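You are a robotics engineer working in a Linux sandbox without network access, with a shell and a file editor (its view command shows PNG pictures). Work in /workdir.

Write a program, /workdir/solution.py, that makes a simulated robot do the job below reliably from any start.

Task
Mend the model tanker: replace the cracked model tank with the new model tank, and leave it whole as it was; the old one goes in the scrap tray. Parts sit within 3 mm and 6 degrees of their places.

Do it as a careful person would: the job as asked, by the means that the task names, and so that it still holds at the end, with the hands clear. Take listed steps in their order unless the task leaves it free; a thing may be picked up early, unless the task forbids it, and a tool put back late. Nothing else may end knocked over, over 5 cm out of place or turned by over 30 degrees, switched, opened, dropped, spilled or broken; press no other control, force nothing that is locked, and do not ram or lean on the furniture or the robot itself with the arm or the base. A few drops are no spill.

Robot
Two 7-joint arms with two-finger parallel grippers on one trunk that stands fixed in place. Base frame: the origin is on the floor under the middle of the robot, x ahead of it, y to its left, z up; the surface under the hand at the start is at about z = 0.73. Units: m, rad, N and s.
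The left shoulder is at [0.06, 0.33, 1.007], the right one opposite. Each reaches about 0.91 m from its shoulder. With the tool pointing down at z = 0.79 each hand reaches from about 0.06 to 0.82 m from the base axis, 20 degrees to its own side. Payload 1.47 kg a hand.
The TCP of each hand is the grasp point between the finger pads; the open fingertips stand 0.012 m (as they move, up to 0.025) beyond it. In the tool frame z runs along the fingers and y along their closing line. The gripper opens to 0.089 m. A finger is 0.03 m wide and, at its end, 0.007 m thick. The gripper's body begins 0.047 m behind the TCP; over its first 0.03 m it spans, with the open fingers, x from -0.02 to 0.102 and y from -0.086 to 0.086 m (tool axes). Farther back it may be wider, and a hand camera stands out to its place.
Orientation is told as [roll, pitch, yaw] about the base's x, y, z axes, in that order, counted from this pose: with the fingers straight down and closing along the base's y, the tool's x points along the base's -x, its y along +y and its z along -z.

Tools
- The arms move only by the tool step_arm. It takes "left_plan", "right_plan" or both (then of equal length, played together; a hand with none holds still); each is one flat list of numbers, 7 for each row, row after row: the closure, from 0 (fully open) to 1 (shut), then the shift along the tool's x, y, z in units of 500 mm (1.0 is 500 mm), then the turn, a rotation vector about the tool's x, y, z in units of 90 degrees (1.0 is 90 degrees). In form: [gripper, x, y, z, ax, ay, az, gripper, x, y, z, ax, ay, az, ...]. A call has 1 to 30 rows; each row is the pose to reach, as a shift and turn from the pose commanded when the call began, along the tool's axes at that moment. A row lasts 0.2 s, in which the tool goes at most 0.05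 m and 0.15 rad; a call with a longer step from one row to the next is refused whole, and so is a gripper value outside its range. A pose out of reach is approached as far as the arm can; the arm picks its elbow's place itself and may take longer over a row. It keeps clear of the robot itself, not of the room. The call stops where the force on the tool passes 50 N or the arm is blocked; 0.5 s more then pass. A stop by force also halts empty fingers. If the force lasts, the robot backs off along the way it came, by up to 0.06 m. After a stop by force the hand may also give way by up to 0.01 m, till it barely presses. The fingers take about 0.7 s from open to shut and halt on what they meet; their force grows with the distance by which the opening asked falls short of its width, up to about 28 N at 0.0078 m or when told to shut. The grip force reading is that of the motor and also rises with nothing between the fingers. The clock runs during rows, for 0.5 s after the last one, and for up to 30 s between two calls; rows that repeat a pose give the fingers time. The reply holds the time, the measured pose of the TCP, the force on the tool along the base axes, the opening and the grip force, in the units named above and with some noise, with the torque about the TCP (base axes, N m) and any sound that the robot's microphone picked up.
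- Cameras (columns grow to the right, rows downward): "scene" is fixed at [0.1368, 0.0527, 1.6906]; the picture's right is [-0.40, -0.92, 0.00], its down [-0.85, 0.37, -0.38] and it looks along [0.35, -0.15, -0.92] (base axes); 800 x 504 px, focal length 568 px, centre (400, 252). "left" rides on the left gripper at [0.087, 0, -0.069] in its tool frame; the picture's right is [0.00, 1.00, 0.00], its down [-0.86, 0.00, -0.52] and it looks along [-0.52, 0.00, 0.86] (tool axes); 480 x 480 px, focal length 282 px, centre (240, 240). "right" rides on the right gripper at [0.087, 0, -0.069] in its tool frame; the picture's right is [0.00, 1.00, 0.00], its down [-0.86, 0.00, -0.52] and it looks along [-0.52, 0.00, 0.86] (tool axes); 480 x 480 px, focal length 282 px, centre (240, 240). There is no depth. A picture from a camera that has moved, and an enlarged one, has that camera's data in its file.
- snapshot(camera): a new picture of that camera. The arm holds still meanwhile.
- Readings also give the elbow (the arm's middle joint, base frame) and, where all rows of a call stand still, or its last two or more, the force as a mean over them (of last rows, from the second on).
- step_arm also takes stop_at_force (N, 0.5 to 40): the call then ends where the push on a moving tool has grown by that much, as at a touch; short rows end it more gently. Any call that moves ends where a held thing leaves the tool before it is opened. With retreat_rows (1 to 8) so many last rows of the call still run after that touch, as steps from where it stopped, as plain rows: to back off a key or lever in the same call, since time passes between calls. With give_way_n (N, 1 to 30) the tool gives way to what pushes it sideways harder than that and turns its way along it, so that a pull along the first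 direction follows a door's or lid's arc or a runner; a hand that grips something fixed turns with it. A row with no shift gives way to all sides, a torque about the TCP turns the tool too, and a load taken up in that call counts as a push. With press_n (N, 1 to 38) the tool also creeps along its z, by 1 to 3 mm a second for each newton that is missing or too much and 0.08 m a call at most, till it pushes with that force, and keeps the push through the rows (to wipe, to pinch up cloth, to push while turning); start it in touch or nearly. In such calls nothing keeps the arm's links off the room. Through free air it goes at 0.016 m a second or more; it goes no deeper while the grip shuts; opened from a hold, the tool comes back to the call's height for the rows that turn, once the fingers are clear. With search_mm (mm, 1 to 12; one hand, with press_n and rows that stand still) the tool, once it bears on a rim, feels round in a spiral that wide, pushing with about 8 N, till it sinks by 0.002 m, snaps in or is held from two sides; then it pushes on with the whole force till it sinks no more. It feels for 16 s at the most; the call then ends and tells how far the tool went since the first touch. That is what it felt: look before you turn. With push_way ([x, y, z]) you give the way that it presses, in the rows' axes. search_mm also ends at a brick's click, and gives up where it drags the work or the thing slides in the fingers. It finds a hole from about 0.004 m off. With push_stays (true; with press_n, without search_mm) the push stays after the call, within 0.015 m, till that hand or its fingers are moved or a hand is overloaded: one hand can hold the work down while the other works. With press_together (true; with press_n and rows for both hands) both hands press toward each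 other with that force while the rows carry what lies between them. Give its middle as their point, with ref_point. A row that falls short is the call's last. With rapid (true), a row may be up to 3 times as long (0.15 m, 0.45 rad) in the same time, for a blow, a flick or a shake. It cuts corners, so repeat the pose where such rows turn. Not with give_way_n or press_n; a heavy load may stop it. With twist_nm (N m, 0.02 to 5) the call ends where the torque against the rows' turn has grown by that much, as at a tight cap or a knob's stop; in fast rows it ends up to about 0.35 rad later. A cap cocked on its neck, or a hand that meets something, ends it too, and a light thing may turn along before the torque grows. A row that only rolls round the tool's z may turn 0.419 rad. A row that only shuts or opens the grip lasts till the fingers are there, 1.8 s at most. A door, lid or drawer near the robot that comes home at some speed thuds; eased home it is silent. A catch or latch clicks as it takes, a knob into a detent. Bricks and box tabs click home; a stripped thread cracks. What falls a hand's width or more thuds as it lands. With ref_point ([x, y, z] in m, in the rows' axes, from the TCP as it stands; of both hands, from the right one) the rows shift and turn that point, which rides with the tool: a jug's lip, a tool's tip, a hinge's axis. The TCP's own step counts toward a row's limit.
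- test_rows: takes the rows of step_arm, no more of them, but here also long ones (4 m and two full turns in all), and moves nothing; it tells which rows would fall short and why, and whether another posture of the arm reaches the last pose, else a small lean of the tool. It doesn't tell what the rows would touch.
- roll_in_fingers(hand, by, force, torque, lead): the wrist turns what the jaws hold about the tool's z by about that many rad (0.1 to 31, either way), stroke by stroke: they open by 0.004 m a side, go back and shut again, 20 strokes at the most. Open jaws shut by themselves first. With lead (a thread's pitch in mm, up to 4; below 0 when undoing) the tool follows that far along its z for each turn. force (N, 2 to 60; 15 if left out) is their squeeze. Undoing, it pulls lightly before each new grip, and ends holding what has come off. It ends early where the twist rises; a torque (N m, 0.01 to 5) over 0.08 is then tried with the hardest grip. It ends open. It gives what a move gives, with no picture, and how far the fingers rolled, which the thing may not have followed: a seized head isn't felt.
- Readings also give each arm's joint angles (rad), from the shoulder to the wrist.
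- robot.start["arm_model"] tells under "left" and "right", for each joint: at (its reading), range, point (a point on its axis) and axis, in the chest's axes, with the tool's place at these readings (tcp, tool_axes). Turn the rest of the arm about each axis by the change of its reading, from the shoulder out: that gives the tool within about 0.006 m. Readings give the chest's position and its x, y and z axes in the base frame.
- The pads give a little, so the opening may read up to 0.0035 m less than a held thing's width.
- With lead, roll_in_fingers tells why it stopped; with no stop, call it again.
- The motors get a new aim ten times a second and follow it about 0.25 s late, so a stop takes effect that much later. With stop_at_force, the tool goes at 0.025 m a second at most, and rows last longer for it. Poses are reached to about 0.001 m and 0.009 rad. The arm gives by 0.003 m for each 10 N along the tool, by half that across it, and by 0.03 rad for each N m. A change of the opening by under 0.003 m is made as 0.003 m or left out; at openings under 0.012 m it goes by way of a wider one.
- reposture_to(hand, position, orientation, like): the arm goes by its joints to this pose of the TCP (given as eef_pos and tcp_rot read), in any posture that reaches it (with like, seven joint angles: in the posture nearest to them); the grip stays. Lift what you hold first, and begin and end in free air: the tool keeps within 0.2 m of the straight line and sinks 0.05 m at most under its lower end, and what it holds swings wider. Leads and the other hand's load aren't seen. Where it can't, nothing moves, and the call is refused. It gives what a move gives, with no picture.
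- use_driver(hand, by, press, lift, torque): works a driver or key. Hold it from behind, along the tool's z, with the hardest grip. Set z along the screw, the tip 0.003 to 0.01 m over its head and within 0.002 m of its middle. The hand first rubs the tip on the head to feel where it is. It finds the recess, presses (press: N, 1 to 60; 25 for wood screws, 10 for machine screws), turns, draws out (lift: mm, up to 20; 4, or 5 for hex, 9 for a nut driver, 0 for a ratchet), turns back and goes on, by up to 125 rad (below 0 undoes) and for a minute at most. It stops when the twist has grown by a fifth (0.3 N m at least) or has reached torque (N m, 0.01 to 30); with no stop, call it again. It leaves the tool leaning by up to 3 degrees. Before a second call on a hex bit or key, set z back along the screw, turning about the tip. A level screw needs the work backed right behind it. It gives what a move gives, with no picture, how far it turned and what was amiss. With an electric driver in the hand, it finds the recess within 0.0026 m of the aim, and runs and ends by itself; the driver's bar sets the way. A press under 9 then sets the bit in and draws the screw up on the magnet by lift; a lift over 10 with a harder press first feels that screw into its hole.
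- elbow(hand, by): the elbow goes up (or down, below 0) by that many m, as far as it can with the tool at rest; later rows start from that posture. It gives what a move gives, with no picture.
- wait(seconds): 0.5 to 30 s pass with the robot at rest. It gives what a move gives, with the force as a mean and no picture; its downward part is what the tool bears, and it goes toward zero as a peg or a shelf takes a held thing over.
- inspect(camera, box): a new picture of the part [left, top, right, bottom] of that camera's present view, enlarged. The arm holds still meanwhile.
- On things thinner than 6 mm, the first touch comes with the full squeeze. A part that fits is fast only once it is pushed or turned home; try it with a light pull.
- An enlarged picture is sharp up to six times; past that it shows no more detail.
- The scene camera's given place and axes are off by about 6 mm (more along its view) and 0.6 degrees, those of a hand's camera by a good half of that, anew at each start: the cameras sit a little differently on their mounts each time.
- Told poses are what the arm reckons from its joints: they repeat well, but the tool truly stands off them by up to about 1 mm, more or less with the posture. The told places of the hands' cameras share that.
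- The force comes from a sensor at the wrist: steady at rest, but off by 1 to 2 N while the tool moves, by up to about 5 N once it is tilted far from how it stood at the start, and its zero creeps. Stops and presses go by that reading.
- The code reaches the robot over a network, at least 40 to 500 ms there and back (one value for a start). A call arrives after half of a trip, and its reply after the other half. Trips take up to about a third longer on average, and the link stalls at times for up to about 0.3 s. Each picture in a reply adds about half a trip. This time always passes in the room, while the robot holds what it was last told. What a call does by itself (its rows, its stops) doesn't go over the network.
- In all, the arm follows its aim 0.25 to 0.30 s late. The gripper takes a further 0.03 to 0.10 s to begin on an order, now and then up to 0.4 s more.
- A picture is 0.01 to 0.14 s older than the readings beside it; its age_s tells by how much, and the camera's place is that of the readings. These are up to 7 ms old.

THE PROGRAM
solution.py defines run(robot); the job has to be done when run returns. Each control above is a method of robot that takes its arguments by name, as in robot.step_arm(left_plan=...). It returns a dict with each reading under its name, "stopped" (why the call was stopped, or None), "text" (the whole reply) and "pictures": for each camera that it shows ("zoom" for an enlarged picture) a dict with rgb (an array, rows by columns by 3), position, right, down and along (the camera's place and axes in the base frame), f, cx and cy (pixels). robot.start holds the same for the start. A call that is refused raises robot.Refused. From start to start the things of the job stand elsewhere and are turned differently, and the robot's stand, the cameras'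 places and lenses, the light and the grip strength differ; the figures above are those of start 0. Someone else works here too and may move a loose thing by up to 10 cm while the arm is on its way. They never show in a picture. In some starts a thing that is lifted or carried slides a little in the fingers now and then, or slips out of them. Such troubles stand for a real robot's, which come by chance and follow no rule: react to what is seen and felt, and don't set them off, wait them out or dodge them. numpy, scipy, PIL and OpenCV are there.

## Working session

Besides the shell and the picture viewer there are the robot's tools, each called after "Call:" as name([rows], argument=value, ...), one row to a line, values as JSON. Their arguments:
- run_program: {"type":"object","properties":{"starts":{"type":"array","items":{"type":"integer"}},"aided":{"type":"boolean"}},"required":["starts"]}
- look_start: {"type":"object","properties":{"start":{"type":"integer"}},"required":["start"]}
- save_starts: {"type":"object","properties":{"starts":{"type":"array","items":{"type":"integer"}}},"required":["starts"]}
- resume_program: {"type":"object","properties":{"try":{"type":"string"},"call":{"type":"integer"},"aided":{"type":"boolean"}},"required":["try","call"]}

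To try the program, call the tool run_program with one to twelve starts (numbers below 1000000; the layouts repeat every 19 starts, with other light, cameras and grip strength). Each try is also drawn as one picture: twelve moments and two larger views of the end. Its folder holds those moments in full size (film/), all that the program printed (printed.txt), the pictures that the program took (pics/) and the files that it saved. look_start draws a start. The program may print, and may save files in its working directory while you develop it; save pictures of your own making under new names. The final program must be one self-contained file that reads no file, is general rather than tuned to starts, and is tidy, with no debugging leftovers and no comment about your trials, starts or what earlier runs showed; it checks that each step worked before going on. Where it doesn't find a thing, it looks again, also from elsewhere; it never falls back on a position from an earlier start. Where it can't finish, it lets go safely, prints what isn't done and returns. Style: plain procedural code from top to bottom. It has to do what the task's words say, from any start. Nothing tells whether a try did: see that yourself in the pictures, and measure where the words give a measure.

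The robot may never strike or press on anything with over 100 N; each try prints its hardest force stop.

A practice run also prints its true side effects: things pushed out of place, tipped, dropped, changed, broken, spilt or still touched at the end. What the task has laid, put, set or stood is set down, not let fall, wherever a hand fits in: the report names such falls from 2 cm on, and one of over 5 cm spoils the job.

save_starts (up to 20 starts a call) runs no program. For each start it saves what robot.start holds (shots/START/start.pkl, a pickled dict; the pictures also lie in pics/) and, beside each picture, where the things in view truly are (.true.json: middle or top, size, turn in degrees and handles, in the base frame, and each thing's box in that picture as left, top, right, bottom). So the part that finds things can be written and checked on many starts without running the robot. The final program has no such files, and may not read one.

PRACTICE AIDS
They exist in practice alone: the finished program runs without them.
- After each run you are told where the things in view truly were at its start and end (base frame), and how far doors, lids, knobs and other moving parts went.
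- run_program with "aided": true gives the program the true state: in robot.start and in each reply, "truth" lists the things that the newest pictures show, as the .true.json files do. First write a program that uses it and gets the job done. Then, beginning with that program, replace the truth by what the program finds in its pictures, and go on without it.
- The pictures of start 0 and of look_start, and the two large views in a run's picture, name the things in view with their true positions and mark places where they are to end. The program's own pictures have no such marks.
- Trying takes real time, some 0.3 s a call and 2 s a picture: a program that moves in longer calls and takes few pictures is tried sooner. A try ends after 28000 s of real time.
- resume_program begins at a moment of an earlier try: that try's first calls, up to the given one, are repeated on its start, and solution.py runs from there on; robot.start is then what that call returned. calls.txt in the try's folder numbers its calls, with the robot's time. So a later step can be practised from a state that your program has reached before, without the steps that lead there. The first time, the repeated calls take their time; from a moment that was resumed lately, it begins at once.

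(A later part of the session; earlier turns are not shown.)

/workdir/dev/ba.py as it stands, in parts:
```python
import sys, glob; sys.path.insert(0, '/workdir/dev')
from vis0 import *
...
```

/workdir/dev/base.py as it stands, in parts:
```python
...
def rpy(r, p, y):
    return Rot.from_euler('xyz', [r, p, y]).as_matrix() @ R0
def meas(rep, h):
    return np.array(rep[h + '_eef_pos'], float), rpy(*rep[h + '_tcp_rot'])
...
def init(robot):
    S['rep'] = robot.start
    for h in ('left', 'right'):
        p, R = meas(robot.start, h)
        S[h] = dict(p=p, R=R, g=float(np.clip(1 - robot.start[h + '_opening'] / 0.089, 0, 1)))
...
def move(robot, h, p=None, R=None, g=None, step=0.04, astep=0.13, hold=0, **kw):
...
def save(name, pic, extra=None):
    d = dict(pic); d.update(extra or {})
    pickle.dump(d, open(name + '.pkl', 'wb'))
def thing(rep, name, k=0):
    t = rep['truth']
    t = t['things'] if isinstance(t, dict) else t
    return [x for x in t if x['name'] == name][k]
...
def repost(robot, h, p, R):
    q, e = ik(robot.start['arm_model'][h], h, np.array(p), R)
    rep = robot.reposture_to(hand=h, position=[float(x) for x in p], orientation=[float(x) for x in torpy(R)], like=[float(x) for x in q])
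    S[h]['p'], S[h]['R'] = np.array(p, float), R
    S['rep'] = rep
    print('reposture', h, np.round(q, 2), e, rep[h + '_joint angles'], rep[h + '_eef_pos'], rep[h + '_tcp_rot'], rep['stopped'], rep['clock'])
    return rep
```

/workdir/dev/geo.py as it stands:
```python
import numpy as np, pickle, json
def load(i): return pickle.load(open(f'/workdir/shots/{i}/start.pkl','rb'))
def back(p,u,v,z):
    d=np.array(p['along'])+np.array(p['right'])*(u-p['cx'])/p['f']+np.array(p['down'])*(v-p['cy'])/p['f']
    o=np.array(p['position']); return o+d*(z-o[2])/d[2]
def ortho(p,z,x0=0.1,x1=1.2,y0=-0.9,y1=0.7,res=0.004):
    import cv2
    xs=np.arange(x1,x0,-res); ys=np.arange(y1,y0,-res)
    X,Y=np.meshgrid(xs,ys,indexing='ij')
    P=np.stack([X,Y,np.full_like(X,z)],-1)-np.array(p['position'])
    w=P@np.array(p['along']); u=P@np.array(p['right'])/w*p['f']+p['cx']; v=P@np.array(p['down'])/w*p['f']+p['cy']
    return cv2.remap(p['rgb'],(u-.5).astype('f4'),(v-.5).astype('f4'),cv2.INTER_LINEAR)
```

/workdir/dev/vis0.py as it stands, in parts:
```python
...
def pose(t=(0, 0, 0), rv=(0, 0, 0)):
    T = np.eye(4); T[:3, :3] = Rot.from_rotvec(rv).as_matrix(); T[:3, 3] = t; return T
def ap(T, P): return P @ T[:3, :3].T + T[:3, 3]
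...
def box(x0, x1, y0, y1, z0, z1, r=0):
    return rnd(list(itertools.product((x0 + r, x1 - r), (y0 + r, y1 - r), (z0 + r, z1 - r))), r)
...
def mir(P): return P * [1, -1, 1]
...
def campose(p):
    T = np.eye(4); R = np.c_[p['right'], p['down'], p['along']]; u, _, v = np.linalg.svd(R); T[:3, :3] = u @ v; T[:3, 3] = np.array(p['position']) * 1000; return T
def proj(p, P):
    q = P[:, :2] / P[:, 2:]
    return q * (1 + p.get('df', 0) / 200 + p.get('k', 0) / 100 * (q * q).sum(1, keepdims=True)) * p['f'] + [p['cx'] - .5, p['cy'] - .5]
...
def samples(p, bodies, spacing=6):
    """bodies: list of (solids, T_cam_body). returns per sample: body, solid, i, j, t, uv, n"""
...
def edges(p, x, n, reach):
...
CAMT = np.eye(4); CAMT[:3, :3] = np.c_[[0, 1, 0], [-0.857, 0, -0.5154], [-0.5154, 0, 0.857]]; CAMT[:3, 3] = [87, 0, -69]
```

View /workdir/v/a.png

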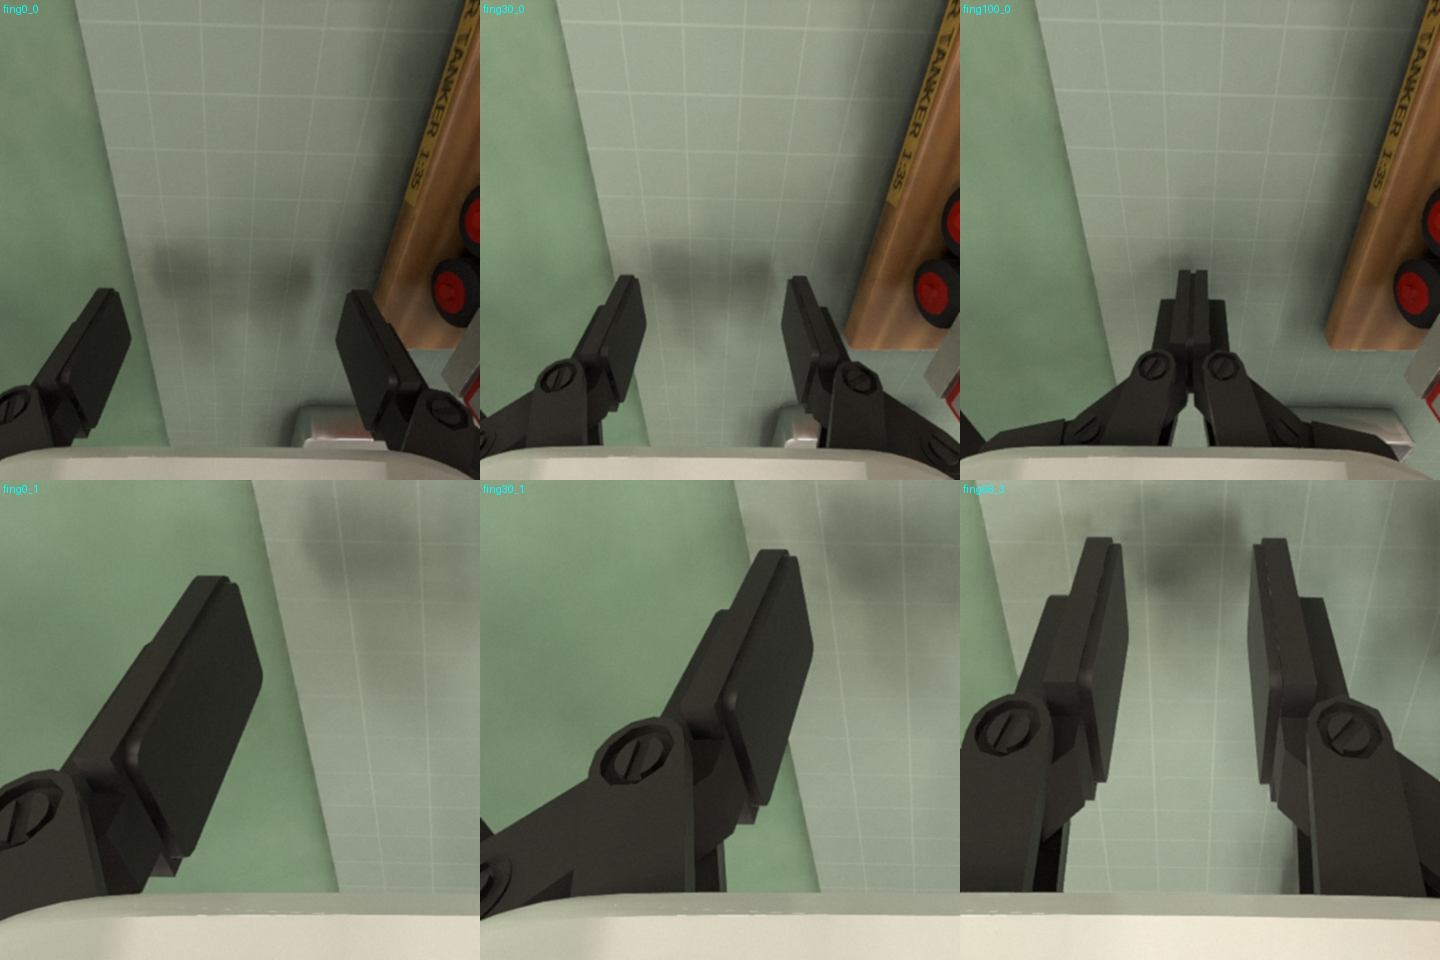

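```bash
cd /workdir; cat > dev/fing.py <<'EOF'
import sys, glob; sys.path.insert(0, '/workdir/dev')
from vis0 import *
np.set_printoptions(precision=2, suppress=True, linewidth=200)
F = dict(px=14, pr=3, pz0=-1, pz1=-36, py0=0, py1=2, bx=15, br=2, bz0=0, bz1=-36, by1=7, sx=10, sz0=-16, sy=11)
def plate(x, r, z0, z1, y0, y1):
    t = np.linspace(0, np.pi / 2, 4)
    return np.array([(a * (x - r + r * np.cos(k)), y, zc + b * r * np.sin(k)) for a in (-1, 1) for b, zc in ((1, z0 - r), (-1, z1 + r)) for k in t for y in (y0, y1)])
def model(f, op):
    w = op * 500; e = np.sqrt(55 ** 2 - (w - 9) ** 2) - 30; o = np.array([0, w, e])
    S = [(plate(f['px'], f['pr'], f['pz0'], f['pz1'], f['py0'], f['py1']) + o, 'dark', 1), (plate(f['bx'], f['br'], f['bz0'], f['bz1'], f['py1'], f['by1']) + o, 'dark', 1), (box(-f['sx'], f['sx'], f['by1'], f['sy'], -45, f['sz0']) + o, 'dark', 1),
         (np.vstack([box(-19, 19, 2, 19, -60, -42) + o, box(-19, 19, 10, 70, -80, -70)]), 'dark', 0), (np.vstack([box(-10, 10, 8, 19, -60, -42) + o, box(-10, 10, 25, 45, -60, -42) + o * [1, 1, 1] + [0, 10, -15]]), 'dark', 0)]
    return S + [(mir(P), c, u) for P, c, u in S] + [(box(-20, 20, -60, 60, -80, -47), 'white', 0)]
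def p6(v): return pose(v[:3], np.radians(v[3:]))
views = []
for f in glob.glob('/workdir/runs/004_start13/fing*.pkl') + glob.glob('/workdir/runs/004_start13/above*.pkl') + glob.glob('/workdir/runs/004_start13/empty_*.pkl'):
    p = pickle.load(open(f, 'rb')); p['name'] = f.split('/')[-1][:-4]; p['c'] = [3.47, 1.59, -3.23, 0.36, -0.35, -0.32]; views.append(p)
for f in ('v15_1', 'v16_1', 'v19_0'):
    p = pickle.load(open(f'/workdir/runs/005_start13/{f}.pkl', 'rb')); p['name'] = f; p['c'] = [-1.74, 1.85, 8.71, -0.43, -0.05, 0.26]; views.append(p)
def tool2cam(p):
    T = np.eye(4); T[:3, :3] = p['tcp'][1]; T[:3, 3] = p['tcp'][0] * 1000
    return np.linalg.inv(CAMT @ p6(p['c']))
for p in views[:3] + views[-3:]:
    T = np.eye(4); T[:3, :3] = p['tcp'][1]; T[:3, 3] = p['tcp'][0] * 1000
    E = np.linalg.inv(CAMT) @ np.linalg.inv(T) @ campose(p); print('told mount - nominal', E[:3, 3], np.degrees(Rot.from_matrix(E[:3, :3]).as_rotvec()))
keys = list(F); F0 = dict(F)
for mm in (1.5, 1, .7, .5, .3, .3, .2):
    J, Cn, St = [], [], []
    for p in views:
        T = tool2cam(p); M = model(F, p['opening']); M2 = [model({**F, k: F[k] + .01}, p['opening']) for k in keys]
        for s in samples(p, [(M, T)], 4):
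            t = s['t'][:, None]; lerp = lambda P: P[s['i']] * (1 - t) + P[s['j']] * t
            X = ap(T, lerp(M[s['k']][0])); f0 = proj(p, X); ppm = p['f'] / X[:, 2:]
            J.append(np.array([((proj(p, ap(T, lerp(m[s['k']][0]))) - f0) * s['n']).sum(1) / .01 for m in M2]).T / ppm)
            pos, st = edges(p, s['x'], s['n'], 20); Cn.append(pos / ppm); St.append(st ** 2)
    J, Cn, St = map(np.vstack, (J, Cn, St)); dx = np.zeros(len(keys)); x = np.array([F[k] - F0[k] for k in keys])
    for it in range(5):
        r = Cn - (J @ dx)[:, None]; w = St * np.exp(-.5 * (r / mm) ** 2); k = w.argmax(1); ar = np.arange(len(k)); w = w[ar, k] / mm ** 2 / 4; y = Cn[ar, k]
        dx = np.linalg.solve(np.eye(len(keys)) + (J.T * w) @ J, J.T @ (w * y) - x)
    for k, v in zip(keys, dx): F[k] += v
    print(mm, len(y), np.median(abs(y - J @ dx)))
print({k: round(float(v), 2) for k, v in F.items()})
ims = []
for p in views:
    if p['name'] in ('fing0_1', 'fing30_2', 'fing68_3', 'v15_1', 'fing0_0', 'above_0'):
        im = p['rgb'].copy(); T = tool2cam(p); M = model(F, p['opening'])
        for P, c, u in M:
            if not u: cv2.polylines(im, [cv2.convexHull(proj(p, ap(T, P)).astype('i4'))], True, (255, 0, 0))
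        for s in samples(p, [(M, T)], 3):
            for q in s['x']: im[int(round(q[1])), int(round(q[0]))] = (0, 255, 255)
        ims.append(im)
Image.fromarray(np.vstack([np.hstack(ims[:3]), np.hstack(ims[3:])])).save('/workdir/v/a.png')
EOF
python3 dev/fing.py
cat > dev/col.py <<'EOF'
import sys; sys.path.insert(0,'/workdir/dev')
from geo import *
np.set_printoptions(precision=2, suppress=True, linewidth=200)
def ab(px):
    l=np.log(np.median(px.reshape(-1,3),0)+5.); return np.array([l[0]-l[1], l[1]-l[2], np.exp(l[1])-5])
def at(p,P,r=2):
    d=np.array(P)-p['position']; w=d@p['along']; u=int(d@p['right']/w*p['f']+p['cx']); v=int(d@p['down']/w*p['f']+p['cy'])
    if not(r<u<480-r and r<v<300): return None
    return p['rgb'][v-r:v+r+1,u-r:u+r+1]
for i in range(0,38,2):
    s=load(i); t={x['name']:x for x in json.load(open(f'/workdir/shots/{i}/pics/000_scene.true.json'))['things']}
    if 'tanker project board' not in t: continue
    b=np.array(t['tanker project board']['centre'])
    for h in ('right',):
        p=s['pictures'][h]
        B=[at(p,b+[dx,dy,0]) for dx in np.arange(-.13,.14,.02) for dy in np.arange(-.35,.36,.02)]; B=np.array([x for x in B if x is not None])
        T=[at(p,b+[dx,dy,-.009]) for dx in (-.2,-.22,.2) for dy in np.arange(-.35,.36,.02)]; T=np.array([x for x in T if x is not None])
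        tr=at(p,t['scrap tray']['centre'],6); bb=ab(B)
        print(i,h,'board',bb,'table',ab(T)-bb*[1,1,0],'body',ab(p['rgb'][468:478,200:280])-bb*[1,1,0],'tray',None if tr is None else ab(tr)-bb*[1,1,0])
EOF
python3 dev/col.py
```

```text
told mount - nominal [-0.29  0.36 -0.33] [-0.05  0.05  0.03]
told mount - nominal [ 0.08  0.27 -0.39] [-0.12 -0.04  0.03]
told mount - nominal [-0.26  0.27 -0.39] [-0.1   0.03  0.04]
told mount - nominal [ 0.24  0.35 -0.75] [-0.09 -0.07  0.01]
told mount - nominal [ 0.03  0.55 -0.55] [-0.18 -0.05 -0.01]
told mount - nominal [-0.45  0.91 -0.31] [-0.19  0.01 -0.04]
1.5 2871 0.11618332136871048
1 2963 0.11084376045922463
0.7 2965 0.11569542109105001
0.5 2960 0.10750382879908502
0.3 2965 0.09859707858497987
0.3 2957 0.0974856227977764
0.2 2959 0.0790321514820424
{'px': 14.31, 'pr': 1.72, 'pz0': -0.0, 'pz1': -36.96, 'py0': 0.17, 'py1': 1.88, 'bx': 16.55, 'br': 2.64, 'bz0': 0.03, 'bz1': -36.03, 'by1': 6.93, 'sx': 10.05, 'sz0': -12.62, 'sy': 12.78}
0 right board [-0.05  0.12 91.  ] table [-0.15  0.08 89.  ] body [  0.1   -0.04 175.  ] tray [ 0.07 -0.07 90.  ]
2 right board [  0.03   0.16 115.  ] table [ -0.16   0.08 123.  ] body [  0.01  -0.05 113.  ] tray [  0.02  -0.08 142.  ]
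4 right board [ -0.01   0.12 123.  ] table [ -0.15   0.08 133.  ] body [  0.07  -0.06 196.  ] tray [  0.05  -0.08 141.  ]
6 right board [ -0.08   0.14 157.  ] table [ -0.11   0.09 162.  ] body [  0.06  -0.01 145.  ] tray [  0.08  -0.08 193.  ]
8 right board [ 0.    0.17 92.  ] table [-0.14  0.07 90.  ] body [  0.06  -0.06 135.  ] tray [  0.05  -0.09 140.  ]
10 right board [  0.03   0.17 108.  ] table [ -0.18   0.07 105.  ] body [  0.02  -0.06 166.  ] tray [  0.04  -0.08 129.  ]
12 right board [  0.04   0.13 107.  ] table [ -0.17   0.1  117.  ] body [  0.08  -0.05 140.  ] tray [  0.07  -0.06 141.  ]
14 right board [  0.04   0.19 107.  ] table [ -0.18   0.09 122.  ] body [  0.02  -0.05 152.  ] tray [  0.02  -0.09 172.  ]
16 right board [  0.06   0.13 130.  ] table [ -0.18   0.08 143.  ] body [  0.04  -0.06 183.  ] tray [  0.04  -0.06 142.  ]
18 right board [-0.06  0.1  88.  ] table [-0.13  0.11 85.  ] body [ 0.04 -0.01 96.  ] tray [ 0.06 -0.04 90.  ]
20 right board [  0.01   0.16 118.  ] table [ -0.15   0.11 124.  ] body [  0.09  -0.05 157.  ] tray [  0.07  -0.07 144.  ]
22 right board [ -0.02   0.18 106.  ] table [ -0.12   0.07 110.  ] body [  0.07  -0.06 153.  ] tray [  0.05  -0.11 211.  ]
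24 right board [ -0.02   0.09 128.  ] table [ -0.14   0.1  128.  ] body [  0.06  -0.04 178.  ] tray [  0.1   -0.04 126.  ]
26 right board [ -0.06   0.11 125.  ] table [ -0.12   0.08 124.  ] body [  0.12  -0.03 147.  ] tray [  0.07  -0.06 146.  ]
28 right board [-0.02  0.14 97.  ] table [ -0.18   0.06 106.  ] body [  0.01  -0.05 112.  ] tray [  0.02  -0.08 110.  ]
30 right board [ -0.03   0.12 119.  ] table [ -0.16   0.1  132.  ] body [  0.08  -0.04 169.  ] tray [  0.05  -0.08 158.  ]
32 right board [  0.     0.09 140.  ] table [ -0.17   0.08 147.  ] body [  0.03  -0.05 219.  ] tray [  0.05  -0.07 172.  ]
34 right board [ 0.02  0.14 95.  ] table [ -0.2    0.08 107.  ] body [ -0.    -0.05 154.  ] tray [  0.    -0.08 121.  ]
36 right board [ 0.02  0.13 96.  ] table [ -0.18   0.1  116.  ] body [  0.05  -0.04 146.  ] tray [  0.03  -0.05 125.  ]
```

View /workdir/v/a.png

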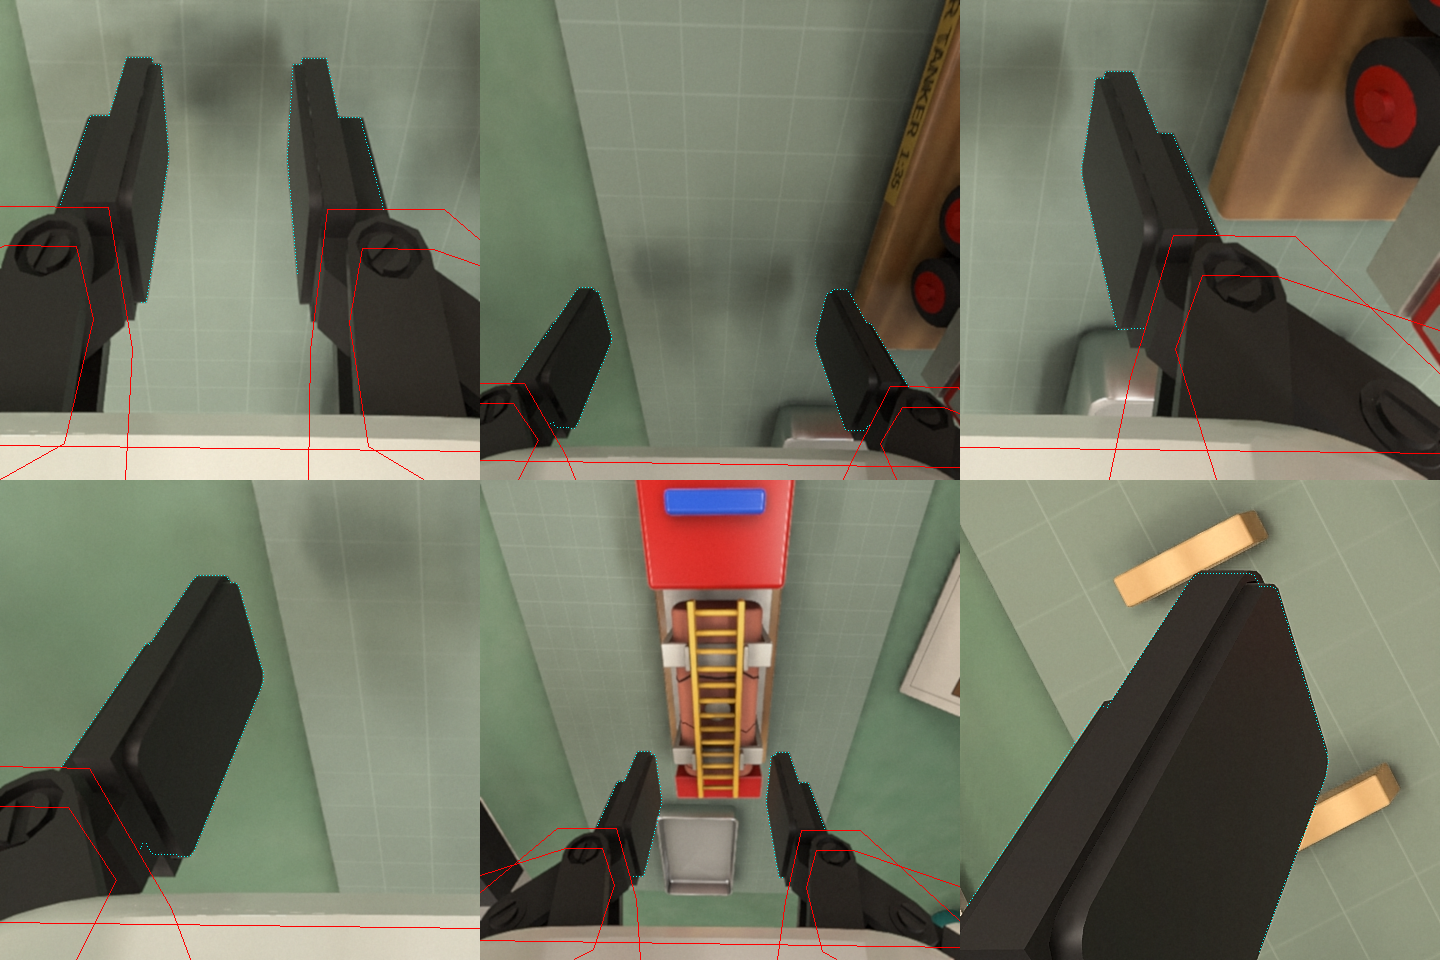

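```bash
cd /workdir; python3 -c "
import sys; sys.path.insert(0,'dev')
from vis0 import *; from base import meas; from geo import load
E=[]
for i in range(38):
    s=load(i)
    for h in ('left','right'):
        p,R=meas(s,h); T=np.eye(4); T[:3,:3]=R; T[:3,3]=p*1000
        e=np.linalg.inv(T)@campose(s['pictures'][h]); E.append(np.r_[e[:3,3],e[:3,2],e[:3,0]])
E=np.array(E); np.set_printoptions(precision=4,suppress=True); print(E[::2].mean(0),E[1::2].mean(0),E.std(0))
"
cat dev/base.py > solution.py; cat >> solution.py <<'EOF'
import io, contextlib
def q(robot, h, *a, **k):
    with contextlib.redirect_stdout(io.StringIO()):
        return move(robot, h, *a, **k)
def line(tag, rep, h, z0):
    ch = thing(rep, 'model tanker chassis') if any(t['name'] == 'model tanker chassis' for t in rep['truth']) else {}
    snd = [l for l in rep['text'].split('\n') if 'sound' in l or 'hear' in l or 'click' in l]
    print(tag, 'dz %.1f' % ((rep[h + '_eef_pos'][2] - z0) * 1000), rep[h + '_eef_pos'][:2], rep[h + '_wrist_force'], rep[h + '_ft_torque'], ch.get('centre'), ch.get('tilt'), (rep['stopped'] or '')[:20], snd)
def run(robot):
    init(robot)
    tk = thing(robot.start, 'cracked model tank')
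    c = np.array(tk['centre']); yaw = np.radians(tk['yaw'])
    ax = np.array([np.cos(yaw), np.sin(yaw), 0]); ay = np.array([-ax[1], ax[0], 0])
    repost(robot, 'left', [0.33, 0.38, 1.05], rpy(0, 0, 1.0))
    h = 'right'
    R = rpy(0, 0, yaw)
    repost(robot, h, [0.42, -0.1, 1.0], R)
    q(robot, h, [c[0], c[1], 0.92], R, g=0.45)
    q(robot, h, [c[0], c[1], 0.862], R, step=0.01)
    q(robot, h, g=1.0)
    q(robot, h, [c[0], c[1], 0.92], R)
    px = c[0] - 0.11
    q(robot, h, [px, c[1], 0.92], R)
    q(robot, h, [px, c[1], 0.78], R)
    q(robot, h, [px, c[1], 0.745], R, step=0.003, stop_at_force=3)
    q(robot, h, g=0.45)
    q(robot, h, [px, c[1], 0.92], R, g=0)
    p = c + ax * 0.036
    q(robot, h, [p[0], p[1], 0.92], R)
    q(robot, h, [p[0], p[1], 0.832], R, step=0.02)
    rep = q(robot, h, g=1.0); rep = q(robot, h, hold=2)
    p0 = np.array(rep[h + '_eef_pos']); z0 = p0[2]
    line('grip', rep, h, z0)
    for k in range(1, 13):
        line('up %.1f' % (k * .5), q(robot, h, [p[0], p[1], 0.832 + k * 0.0005], R, hold=2), h, z0)
    line('up', q(robot, h, [p[0], p[1], 0.842], R, hold=2), h, z0)
    for k in (7, 6, 5, 4, 3, 2, 1, 0, -1, -2, -3, -4):
        line('down %.1f' % k, q(robot, h, [p[0], p[1], 0.832 + k * 0.001], R, hold=2), h, z0)
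    for dx, dy in [(0.6, 0), (-0.6, 0), (1.2, 0), (-1.2, 0), (0, 0.8), (0, -0.8), (0, 1.5), (0, -1.5)]:
        q(robot, h, [S[h]['p'][0], S[h]['p'][1], 0.843], R, step=0.003)
        t = p0 + (ax * dx + ay * dy) / 1000; t[2] = 0.841
        cmd = t.copy()
        for it in range(3):
            rep = q(robot, h, cmd, R, hold=1); e = np.array(rep[h + '_eef_pos']) - t; cmd[:2] -= e[:2] * 0.8
        print('   aim', dx, dy, 'reached', np.round([(np.array(rep[h + '_eef_pos']) - p0) @ a * 1000 for a in (ax, ay)], 1))
        rep = q(robot, h, [S[h]['p'][0], S[h]['p'][1], 0.829], R, step=0.001, stop_at_force=2.5)
        line('   touch', rep, h, z0)
EOF
```

```text
[ 86.4909   0.1381 -69.6757  -0.517   -0.0001   0.856   -0.0001   1.
   0.    ] [ 86.5348  -0.0589 -69.2755  -0.5169  -0.0002   0.8561  -0.0001   1.
   0.0001] [0.4242 0.3824 0.3663 0.0009 0.0009 0.0006 0.0009 0.     0.0009]
```

Call:
run_program(starts=[13,9,18], aided=true)

```text
start 13: the program ran to its end; ended at 114 s after 80 calls; force stops 0; side effects: tank strap is still touched; picture: runs/006_start13/film.png
truly, at the start (base frame, m): model tanker chassis middle [0.542, -0.014, 0.79], turned -91.0 degrees; new model tank middle [0.52, 0.2, 0.765], turned 61.0 degrees; tanker ladder middle [0.542, -0.032, 0.842], turned -91.0 degrees; model tank strap middle [0.542, 0.004, 0.814], turned -91.0 degrees; model tank strap middle [0.542, -0.068, 0.814], turned -91.0 degrees; cracked model tank middle [0.542, -0.032, 0.81], turned -91.0 degrees; scrap tin top [0.51, -0.303, 0.743], turned -92.0 degrees; scrap tray middle [0.51, -0.303, 0.751], turned -92.0 degrees; tanker project board middle [0.53, -0.044, 0.739], turned -92.0 degrees
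truly, at the end (base frame, m): model tanker chassis middle [0.542, -0.014, 0.79], turned -91.0 degrees; new model tank middle [0.52, 0.2, 0.765], turned 61.0 degrees; tanker ladder middle [0.432, -0.032, 0.744], turned -91.0 degrees; model tank strap middle [0.542, 0.004, 0.814], turned -91.0 degrees; model tank strap middle [0.541, -0.068, 0.82], turned -90.0 degrees; cracked model tank middle [0.541, -0.032, 0.81], turned -91.0 degrees; scrap tin top [0.51, -0.303, 0.743], turned -92.0 degrees; tanker project board middle [0.53, -0.044, 0.739], turned -92.0 degrees; scrap tray middle [0.51, -0.303, 0.751], turned -92.0 degrees; tanker leaflet middle [0.836, 0.134, 0.863], turned -95.0 degrees
-0.3, -0.1, -0.2] [0.01, -0.05, -0.02] [0.542, -0.014, 0.79] 0  []
down 7.0 dz 6.9 [0.5406, -0.0689] [-0.4, 0.0, 0.1] [0.01, -0.05, 0.0] [0.542, -0.014, 0.79] 0  []
down 6.0 dz 5.9 [0.5407, -0.069] [-0.3, -0.2, 0.0] [0.03, -0.04, 0.0] [0.542, -0.014, 0.79] 0  []
down 5.0 dz 4.9 [0.5406, -0.069] [-0.2, -0.1, -0.1] [0.02, -0.04, -0.01] [0.542, -0.014, 0.79] 0  []
down 4.0 dz 3.8 [0.5405, -0.0689] [-0.2, -0.4, -0.2] [0.06, -0.04, -0.01] [0.542, -0.014, 0.79] 0  []
down 3.0 dz 2.7 [0.5405, -0.0688] [-0.4, -0.3, 0.1] [0.04, -0.06, -0.02] [0.542, -0.014, 0.79] 0  []
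down 2.0 dz 1.8 [0.5406, -0.069] [-0.4, -0.1, -0.1] [0.01, -0.07, -0.01] [0.542, -0.014, 0.79] 0  []
down 1.0 dz 1.4 [0.5408, -0.0689] [-0.1, -0.2, 1.0] [0.04, -0.03, -0.01] [0.542, -0.014, 0.79] 0  []
down 0.0 dz 1.3 [0.5408, -0.0689] [-0.5, -0.1, 2.5] [-0.01, -0.03, -0.01] [0.542, -0.014, 0.79] 0  []
down -1.0 dz 1.3 [0.5411, -0.0688] [-0.9, -0.3, 3.9] [-0.04, -0.01, -0.02] [0.542, -0.014, 0.79] 0  []
down -2.0 dz 1.2 [0.5415, -0.0688] [-1.8, -1.3, 5.9] [-0.01, 0.06, -0.02] [0.542, -0.014, 0.79] 0  []
down -3.0 dz 1.2 [0.5415, -0.0687] [-3.3, -1.7, 7.6] [-0.04, 0.04, -0.02] [0.542, -0.014, 0.79] 0  []
down -4.0 dz 1.1 [0.5416, -0.0687] [-3.7, -2.1, 9.1] [-0.08, 0.16, -0.03] [0.542, -0.014, 0.79] 0  []
   aim 0.6 0 reached [0.1 0.4]
   touch dz 1.3 [0.541, -0.069] [0.0, -0.2, 0.6] [0.03, -0.02, -0.01] [0.542, -0.014, 0.79] 0 stopped in row 11 (r []
   aim -0.6 0 reached [-1.1 -0.6]
   touch dz 6.3 [0.5412, -0.068] [-0.4, -0.2, 0.3] [-0.04, -0.03, -0.02] [0.542, -0.014, 0.79] 0 stopped in row 6 (ri []
   aim 1.2 0 reached [1.4 0.1]
   touch dz 7.0 [0.5419, -0.0704] [0.0, -0.4, 0.8] [0.04, 0.01, -0.01] [0.542, -0.014, 0.79] 0 stopped in row 6 (ri []
   aim -1.2 0 reached [-0.8  0.5]
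   touch dz 6.3 [0.5419, -0.0679] [-0.4, -0.3, 0.4] [0.03, -0.04, -0.01] [0.542, -0.014, 0.79] 0 stopped in row 6 (ri []
   aim 0 0.8 reached [0.8 0.7]
   touch dz 6.5 [0.5418, -0.0694] [-0.3, -0.2, 0.6] [0.05, 0.0, -0.02] [0.542, -0.014, 0.79] 0 stopped in row 7 (ri []
   aim 0 -0.8 reached [ 0.2 -0.8]
   touch dz 1.3 [0.5413, -0.0687] [-0.1, -0.3, 0.4] [0.06, -0.03, -0.02] [0.542, -0.014, 0.79] 0 stopped in row 11 (r []
   aim 0 1.5 reached [-0.3  1.2]
   touch dz 6.9 [0.5428, -0.0687] [-1.0, -0.3, 0.2] [0.03, 0.04, 0.0] [0.542, -0.014, 0.79] 0 stopped in row 5 (ri []
   aim 0 -1.5 reached [ 0.  -1.4]
   touch dz 5.5 [0.5408, -0.0691] [0.6, -0.5, -0.1] [0.05, -0.05, -0.03] [0.542, -0.014, 0.79] 0 stopped in row 7 (ri []

start 9: the program ran to its end; ended at 105 s after 80 calls; force stops 0; side effects: tank strap is still touched; picture: runs/006_start9/film.png
truly, at the start (base frame, m): model tanker chassis middle [0.506, -0.042, 0.79], turned -99.0 degrees; new model tank middle [0.498, 0.213, 0.765], turned -118.0 degrees; tanker ladder middle [0.503, -0.06, 0.842], turned -99.0 degrees; model tank strap middle [0.509, -0.024, 0.814], turned -99.0 degrees; model tank strap middle [0.497, -0.095, 0.814], turned -99.0 degrees; cracked model tank middle [0.503, -0.06, 0.81], turned -99.0 degrees; scrap tin top [0.534, -0.292, 0.743], turned -86.0 degrees; scrap tray middle [0.534, -0.292, 0.751], turned -86.0 degrees; tanker project board middle [0.524, -0.032, 0.739], turned -86.0 degrees
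truly, at the end (base frame, m): model tanker chassis middle [0.505, -0.042, 0.79], turned -99.0 degrees; new model tank middle [0.498, 0.213, 0.765], turned -118.0 degrees; tanker ladder middle [0.392, -0.059, 0.744], turned -99.0 degrees; model tank strap middle [0.508, -0.024, 0.814], turned -99.0 degrees; model tank strap middle [0.496, -0.095, 0.82], turned -99.0 degrees; cracked model tank middle [0.502, -0.059, 0.81], turned -99.0 degrees; scrap tin top [0.534, -0.292, 0.743], turned -86.0 degrees; tanker project board middle [0.524, -0.032, 0.739], turned -86.0 degrees; scrap tray middle [0.534, -0.292, 0.751], turned -86.0 degrees; tanker leaflet middle [0.837, -0.043, 0.863], turned -90.0 degrees
.4972, -0.0958] [-0.1, -0.3, -0.2] [0.05, -0.02, 0.0] [0.505, -0.042, 0.79] 0  []
down 7.0 dz 5.7 [0.4972, -0.0957] [-0.5, 0.3, 0.0] [-0.03, -0.08, 0.0] [0.505, -0.042, 0.79] 0  []
down 6.0 dz 4.7 [0.4974, -0.0956] [-0.3, 0.3, -0.1] [-0.03, -0.05, 0.0] [0.505, -0.042, 0.79] 0  []
down 5.0 dz 3.6 [0.4971, -0.0957] [-0.4, 0.0, -0.1] [0.01, -0.06, 0.0] [0.505, -0.042, 0.79] 0  []
down 4.0 dz 2.6 [0.4972, -0.096] [0.0, -0.2, -0.1] [0.04, 0.0, 0.0] [0.505, -0.042, 0.79] 0  []
down 3.0 dz 1.5 [0.497, -0.0958] [-0.2, -0.1, -0.1] [0.01, -0.03, 0.0] [0.505, -0.042, 0.79] 0  []
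down 2.0 dz 1.1 [0.4971, -0.0958] [-0.3, -0.1, 0.5] [0.01, -0.04, -0.01] [0.505, -0.042, 0.79] 0  []
down 1.0 dz 1.0 [0.4974, -0.0957] [0.0, -0.2, 2.7] [0.02, -0.02, -0.01] [0.505, -0.042, 0.79] 0  []
down 0.0 dz 1.2 [0.4977, -0.0957] [-0.8, -0.6, 4.4] [-0.01, 0.01, -0.02] [0.505, -0.042, 0.79] 0  []
down -1.0 dz 1.2 [0.4979, -0.0957] [-1.7, -1.5, 6.5] [0.02, 0.05, -0.02] [0.505, -0.042, 0.79] 0  []
down -2.0 dz 1.1 [0.498, -0.0957] [-3.0, -1.7, 8.5] [-0.04, 0.07, -0.04] [0.505, -0.042, 0.79] 0  []
down -3.0 dz 1.1 [0.4979, -0.0957] [-2.2, -1.4, 9.5] [-0.03, 0.06, -0.03] [0.505, -0.042, 0.79] 0  []
down -4.0 dz 1.0 [0.4981, -0.0956] [-4.4, -2.5, 12.2] [-0.08, 0.13, -0.07] [0.505, -0.042, 0.79] 0  []
   aim 0.6 0 reached [0.4 0.1]
   touch dz 6.3 [0.4976, -0.0969] [0.0, 0.3, 0.1] [0.04, -0.01, -0.02] [0.505, -0.042, 0.79] 0 stopped in row 4 (ri []
   aim -0.6 0 reached [-0.3  0.1]
   touch dz 6.5 [0.4983, -0.0964] [-0.4, -0.1, 0.2] [0.05, -0.05, 0.0] [0.505, -0.042, 0.79] 0 stopped in row 4 (ri []
   aim 1.2 0 reached [ 1.5 -0.7]
   touch dz 6.9 [0.498, -0.0974] [-0.1, 0.0, 0.4] [0.06, -0.07, 0.01] [0.505, -0.042, 0.79] 0 stopped in row 5 (ri []
   aim -1.2 0 reached [-1.  -0.7]
   touch dz 6.0 [0.498, -0.0953] [-0.6, -0.4, 0.2] [0.02, -0.04, -0.02] [0.505, -0.042, 0.79] 0 stopped in row 5 (ri []
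   aim 0 0.8 reached [-0.5  1. ]
   touch dz 7.0 [0.4991, -0.0964] [-0.7, -0.2, 0.0] [0.06, -0.07, 0.0] [0.505, -0.042, 0.79] 0 stopped in row 5 (ri []
   aim 0 -0.8 reached [ 0.1 -0.6]
   touch dz 6.1 [0.4971, -0.0964] [-0.3, 0.2, 0.4] [0.04, -0.07, 0.0] [0.505, -0.042, 0.79] 0 stopped in row 5 (ri []
   aim 0 1.5 reached [-0.   1.4]
   touch dz 6.8 [0.4996, -0.0964] [-2.0, 0.7, 0.3] [0.09, 0.02, 0.0] [0.505, -0.042, 0.79] 0 stopped in row 4 (ri []
   aim 0 -1.5 reached [-0.3 -1.6]
   touch dz 6.0 [0.4972, -0.0963] [0.3, -0.2, 0.4] [0.04, -0.08, -0.01] [0.505, -0.042, 0.79] 0 stopped in row 6 (ri []

start 18: the program ran to its end; ended at 136 s after 80 calls; force stops 0; side effects: tank strap is still touched; picture: runs/006_start18/film.png
truly, at the start (base frame, m): model tanker chassis middle [0.59, -0.048, 0.79], turned -85.0 degrees; new model tank middle [0.491, 0.242, 0.765], turned 22.0 degrees; tanker ladder middle [0.591, -0.066, 0.842], turned -85.0 degrees; model tank strap middle [0.588, -0.03, 0.814], turned -85.0 degrees; model tank strap middle [0.594, -0.102, 0.814], turned -85.0 degrees; cracked model tank middle [0.591, -0.066, 0.81], turned -85.0 degrees; scrap tin top [0.512, -0.349, 0.743], turned -87.0 degrees; tanker project board middle [0.508, -0.089, 0.739], turned -87.0 degrees; scrap tray middle [0.512, -0.349, 0.751], turned -87.0 degrees
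truly, at the end (base frame, m): model tanker chassis middle [0.59, -0.049, 0.79], turned -85.0 degrees; new model tank middle [0.491, 0.242, 0.765], turned 22.0 degrees; tanker ladder middle [0.482, -0.066, 0.744], turned -85.0 degrees; model tank strap middle [0.588, -0.031, 0.814], turned -85.0 degrees; model tank strap middle [0.594, -0.103, 0.82], turned -85.0 degrees; cracked model tank middle [0.591, -0.066, 0.81], turned -85.0 degrees; tanker project board middle [0.508, -0.089, 0.739], turned -87.0 degrees; tanker leaflet middle [0.821, -0.057, 0.863], turned -86.0 degrees; scrap tray middle [0.512, -0.349, 0.751], turned -87.0 degrees
, 0.0] [0.59, -0.049, 0.79] 0  []
up dz 9.3 [0.5941, -0.1018] [0.2, -0.1, -0.1] [0.0, 0.03, -0.01] [0.59, -0.049, 0.79] 0  []
down 7.0 dz 6.6 [0.5938, -0.1019] [0.0, 0.1, -0.2] [-0.02, 0.01, 0.0] [0.59, -0.049, 0.79] 0  []
down 6.0 dz 5.8 [0.5941, -0.1019] [0.6, 0.2, 0.0] [-0.02, 0.0, 0.0] [0.59, -0.049, 0.79] 0  []
down 5.0 dz 4.9 [0.5941, -0.1019] [0.3, 0.3, -0.4] [-0.04, 0.01, 0.0] [0.59, -0.049, 0.79] 0  []
down 4.0 dz 3.6 [0.594, -0.1019] [0.5, 0.3, -0.2] [-0.04, 0.04, 0.0] [0.59, -0.049, 0.79] 0  []
down 3.0 dz 2.5 [0.5942, -0.102] [0.4, 0.1, 0.1] [0.01, 0.03, 0.0] [0.59, -0.049, 0.79] 0  []
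down 2.0 dz 1.6 [0.594, -0.1018] [-0.1, -0.2, 0.1] [0.03, -0.03, 0.0] [0.59, -0.049, 0.79] 0  []
down 1.0 dz 1.2 [0.5941, -0.1017] [0.0, 0.0, 1.5] [0.0, -0.02, 0.0] [0.59, -0.049, 0.79] 0  []
down 0.0 dz 1.2 [0.5941, -0.1017] [-0.3, -0.1, 2.8] [-0.01, 0.0, -0.01] [0.59, -0.049, 0.79] 0  []
down -1.0 dz 1.1 [0.5944, -0.1016] [-0.8, -0.2, 4.2] [-0.02, -0.03, 0.0] [0.59, -0.049, 0.79] 0  []
down -2.0 dz 1.0 [0.5947, -0.1016] [-0.5, 0.2, 5.4] [0.0, -0.02, -0.01] [0.59, -0.049, 0.79] 0  []
down -3.0 dz 1.0 [0.5946, -0.1014] [-0.4, -0.5, 6.5] [-0.02, -0.03, 0.0] [0.59, -0.049, 0.79] 0  []
down -4.0 dz 0.9 [0.5947, -0.1014] [-1.8, -0.5, 8.3] [-0.04, 0.08, 0.0] [0.59, -0.049, 0.79] 0  []
   aim 0.6 0 reached [ 1.5 -0. ]
   touch dz 6.2 [0.5944, -0.102] [0.0, 0.4, 0.8] [0.01, -0.04, -0.01] [0.59, -0.049, 0.79] 0 stopped in row 6 (ri []
   aim -0.6 0 reached [-0.7  0.1]
   touch dz 6.5 [0.5946, -0.1009] [-0.2, -0.3, 0.1] [0.0, -0.04, 0.01] [0.59, -0.049, 0.79] 0 stopped in row 5 (ri []
   aim 1.2 0 reached [ 1.1 -0.3]
   touch dz 6.3 [0.5942, -0.1019] [0.0, -0.1, 0.8] [0.05, -0.01, 0.01] [0.59, -0.049, 0.79] 0 stopped in row 6 (ri []
   aim -1.2 0 reached [-1.2  0.4]
   touch dz 6.8 [0.5948, -0.1001] [-0.2, -0.4, 0.8] [0.04, 0.0, 0.01] [0.59, -0.049, 0.79] 0 stopped in row 5 (ri []
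   aim 0 0.8 reached [-0.2  0.8]
   touch dz 1.2 [0.5948, -0.1015] [-0.1, 0.1, 0.3] [-0.04, 0.01, 0.0] [0.59, -0.049, 0.79] 0 stopped in row 10 (r []
   aim 0 -0.8 reached [ 0.1 -0.5]
   touch dz 5.9 [0.5941, -0.1017] [1.3, -0.9, -0.3] [0.03, -0.12, 0.02] [0.59, -0.049, 0.79] 0 stopped in row 6 (ri []
   aim 0 1.5 reached [0.  1.2]
   touch dz 7.1 [0.5954, -0.1015] [-0.7, 0.1, 0.3] [-0.03, -0.02, 0.0] [0.59, -0.049, 0.79] 0 stopped in row 4 (ri []
   aim 0 -1.5 reached [-0.1 -1.1]
   touch dz 6.6 [0.5934, -0.1015] [0.5, -0.3, 0.7] [0.04, 0.01, 0.0] [0.59, -0.049, 0.79] 0 stopped in row 5 (ri []
```

```bash
cd /workdir; for s in 13 9 18; do sed -n 3,16p runs/006_start$s/printed.txt | cut -c1-120; echo; done
```

```text
grip dz 0.0 [0.5415, -0.069] [2.4, -0.7, 0.1] [-0.01, 0.0, 0.01] [0.542, -0.014, 0.791] 0  []
up 0.5 dz 0.0 [0.5415, -0.069] [2.3, -0.6, -0.1] [-0.02, -0.01, 0.01] [0.542, -0.014, 0.791] 0  []
up 1.0 dz 0.0 [0.5407, -0.0693] [1.9, -1.4, 0.0] [-0.01, 0.03, -0.11] [0.542, -0.014, 0.791] 0  []
up 1.5 dz 1.3 [0.5408, -0.0687] [0.0, -0.7, 0.3] [-0.04, -0.05, -0.02] [0.542, -0.014, 0.79] 0  ['heard: pop']
up 2.0 dz 2.3 [0.5408, -0.0687] [0.1, -0.2, -0.2] [-0.02, -0.02, -0.01] [0.542, -0.014, 0.79] 0  []
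up 2.5 dz 2.3 [0.5408, -0.0687] [0.0, 0.0, 0.0] [-0.02, -0.03, -0.01] [0.542, -0.014, 0.79] 0  []
up 3.0 dz 3.3 [0.5407, -0.0686] [0.1, -0.1, -0.1] [0.0, 0.0, -0.01] [0.542, -0.014, 0.79] 0  []
up 3.5 dz 3.2 [0.5407, -0.0686] [0.2, 0.0, -0.3] [0.0, 0.02, -0.01] [0.542, -0.014, 0.79] 0  []
up 4.0 dz 4.3 [0.5409, -0.0687] [0.0, -0.2, -0.3] [0.02, 0.0, -0.01] [0.542, -0.014, 0.79] 0  []
up 4.5 dz 4.2 [0.5409, -0.0687] [0.0, -0.2, -0.3] [0.02, -0.01, -0.01] [0.542, -0.014, 0.79] 0  []
up 5.0 dz 5.3 [0.5407, -0.0688] [0.1, 0.0, -0.1] [0.0, 0.01, -0.01] [0.542, -0.014, 0.79] 0  []
up 5.5 dz 5.2 [0.5407, -0.0689] [0.2, -0.1, 0.0] [0.02, 0.03, -0.01] [0.542, -0.014, 0.79] 0  []
up 6.0 dz 6.1 [0.5406, -0.0688] [-0.2, -0.2, 0.1] [0.04, -0.03, -0.02] [0.542, -0.014, 0.79] 0  []
up dz 10.0 [0.5407, -0.0688] [-0.3, -0.1, -0.2] [0.01, -0.05, -0.02] [0.542, -0.014, 0.79] 0  []

grip dz 0.0 [0.4982, -0.0964] [2.4, -1.0, 1.8] [-0.01, 0.04, 0.02] [0.506, -0.042, 0.791] 0  []
up 0.5 dz 0.0 [0.4982, -0.0964] [2.5, -1.0, 1.7] [-0.01, 0.06, 0.02] [0.506, -0.042, 0.791] 0  []
up 1.0 dz 0.0 [0.4982, -0.0964] [2.0, -1.7, 0.6] [-0.02, 0.06, 0.02] [0.506, -0.042, 0.79] 0  []
up 1.5 dz 0.0 [0.4982, -0.0964] [1.7, -1.9, 0.7] [0.01, 0.02, 0.01] [0.506, -0.042, 0.79] 0  []
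up 2.0 dz 0.0 [0.4977, -0.0963] [1.7, -1.9, -1.2] [0.02, 0.0, -0.08] [0.505, -0.042, 0.79] 0  []
up 2.5 dz 0.0 [0.4976, -0.0962] [1.5, -2.0, -1.2] [0.01, 0.01, -0.09] [0.505, -0.042, 0.79] 0  []
up 3.0 dz 1.9 [0.4972, -0.0958] [0.3, -1.2, 0.1] [-0.08, -0.07, -0.02] [0.505, -0.042, 0.79] 0  ['heard: pop']
up 3.5 dz 1.9 [0.4972, -0.0958] [0.1, -1.3, 0.0] [-0.01, -0.08, -0.02] [0.505, -0.042, 0.79] 0  []
up 4.0 dz 3.1 [0.4973, -0.0958] [0.1, -0.7, -0.1] [0.02, -0.03, -0.01] [0.505, -0.042, 0.79] 0  []
up 4.5 dz 3.1 [0.4973, -0.0958] [-0.1, -0.4, 0.0] [0.02, -0.06, 0.0] [0.505, -0.042, 0.79] 0  []
up 5.0 dz 4.1 [0.4972, -0.0956] [-0.2, -0.1, -0.2] [0.01, -0.02, 0.0] [0.505, -0.042, 0.79] 0  []
up 5.5 dz 4.0 [0.4972, -0.0956] [-0.1, 0.0, -0.3] [0.01, -0.02, -0.01] [0.505, -0.042, 0.79] 0  []
up 6.0 dz 5.0 [0.4973, -0.0958] [-0.5, -0.2, -0.2] [0.04, -0.07, -0.01] [0.505, -0.042, 0.79] 0  []
up dz 9.0 [0.4972, -0.0958] [-0.1, -0.3, -0.2] [0.05, -0.02, 0.0] [0.505, -0.042, 0.79] 0  []

grip dz 0.0 [0.5942, -0.1015] [0.0, -0.1, 0.2] [0.02, 0.01, 0.0] [0.59, -0.048, 0.79] 0  []
up 0.5 dz 0.0 [0.5942, -0.1015] [0.2, 0.2, 0.3] [-0.03, 0.04, -0.01] [0.59, -0.048, 0.79] 0  []
up 1.0 dz 0.0 [0.5942, -0.1015] [-0.2, 0.2, 0.4] [-0.02, 0.0, 0.0] [0.59, -0.048, 0.79] 0  []
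up 1.5 dz 0.1 [0.5942, -0.1015] [0.5, 0.6, -2.4] [-0.03, -0.02, 0.0] [0.59, -0.048, 0.79] 0  []
up 2.0 dz 0.1 [0.5942, -0.1015] [0.1, 0.3, -2.7] [-0.02, -0.01, 0.0] [0.59, -0.048, 0.79] 0  []
up 2.5 dz 2.3 [0.5945, -0.1018] [0.1, -0.1, -0.3] [0.02, 0.02, -0.01] [0.59, -0.049, 0.79] 0  ['heard: pop']
up 3.0 dz 1.9 [0.5941, -0.1018] [0.1, -0.2, -0.1] [0.03, 0.01, -0.01] [0.59, -0.049, 0.79] 0  []
up 3.5 dz 3.1 [0.5944, -0.1016] [-0.2, -0.1, -0.3] [0.02, -0.02, -0.01] [0.59, -0.049, 0.79] 0  []
up 4.0 dz 3.0 [0.5943, -0.1016] [-0.2, -0.1, -0.2] [0.01, -0.02, 0.0] [0.59, -0.049, 0.79] 0  []
up 4.5 dz 4.1 [0.5943, -0.1018] [-0.2, 0.1, -0.1] [-0.01, -0.02, 0.0] [0.59, -0.049, 0.79] 0  []
up 5.0 dz 5.0 [0.5942, -0.1016] [0.1, -0.1, -0.1] [0.01, 0.02, 0.0] [0.59, -0.049, 0.79] 0  []
up 5.5 dz 4.9 [0.5941, -0.1017] [-0.1, 0.0, -0.1] [0.0, -0.01, 0.0] [0.59, -0.049, 0.79] 0  []
up 6.0 dz 6.1 [0.5945, -0.1015] [0.1, 0.3, -0.3] [-0.04, 0.02, 0.0] [0.59, -0.049, 0.79] 0  []
up dz 9.3 [0.5941, -0.1018] [0.2, -0.1, -0.1] [0.0, 0.03, -0.01] [0.59, -0.049, 0.79] 0  []
```

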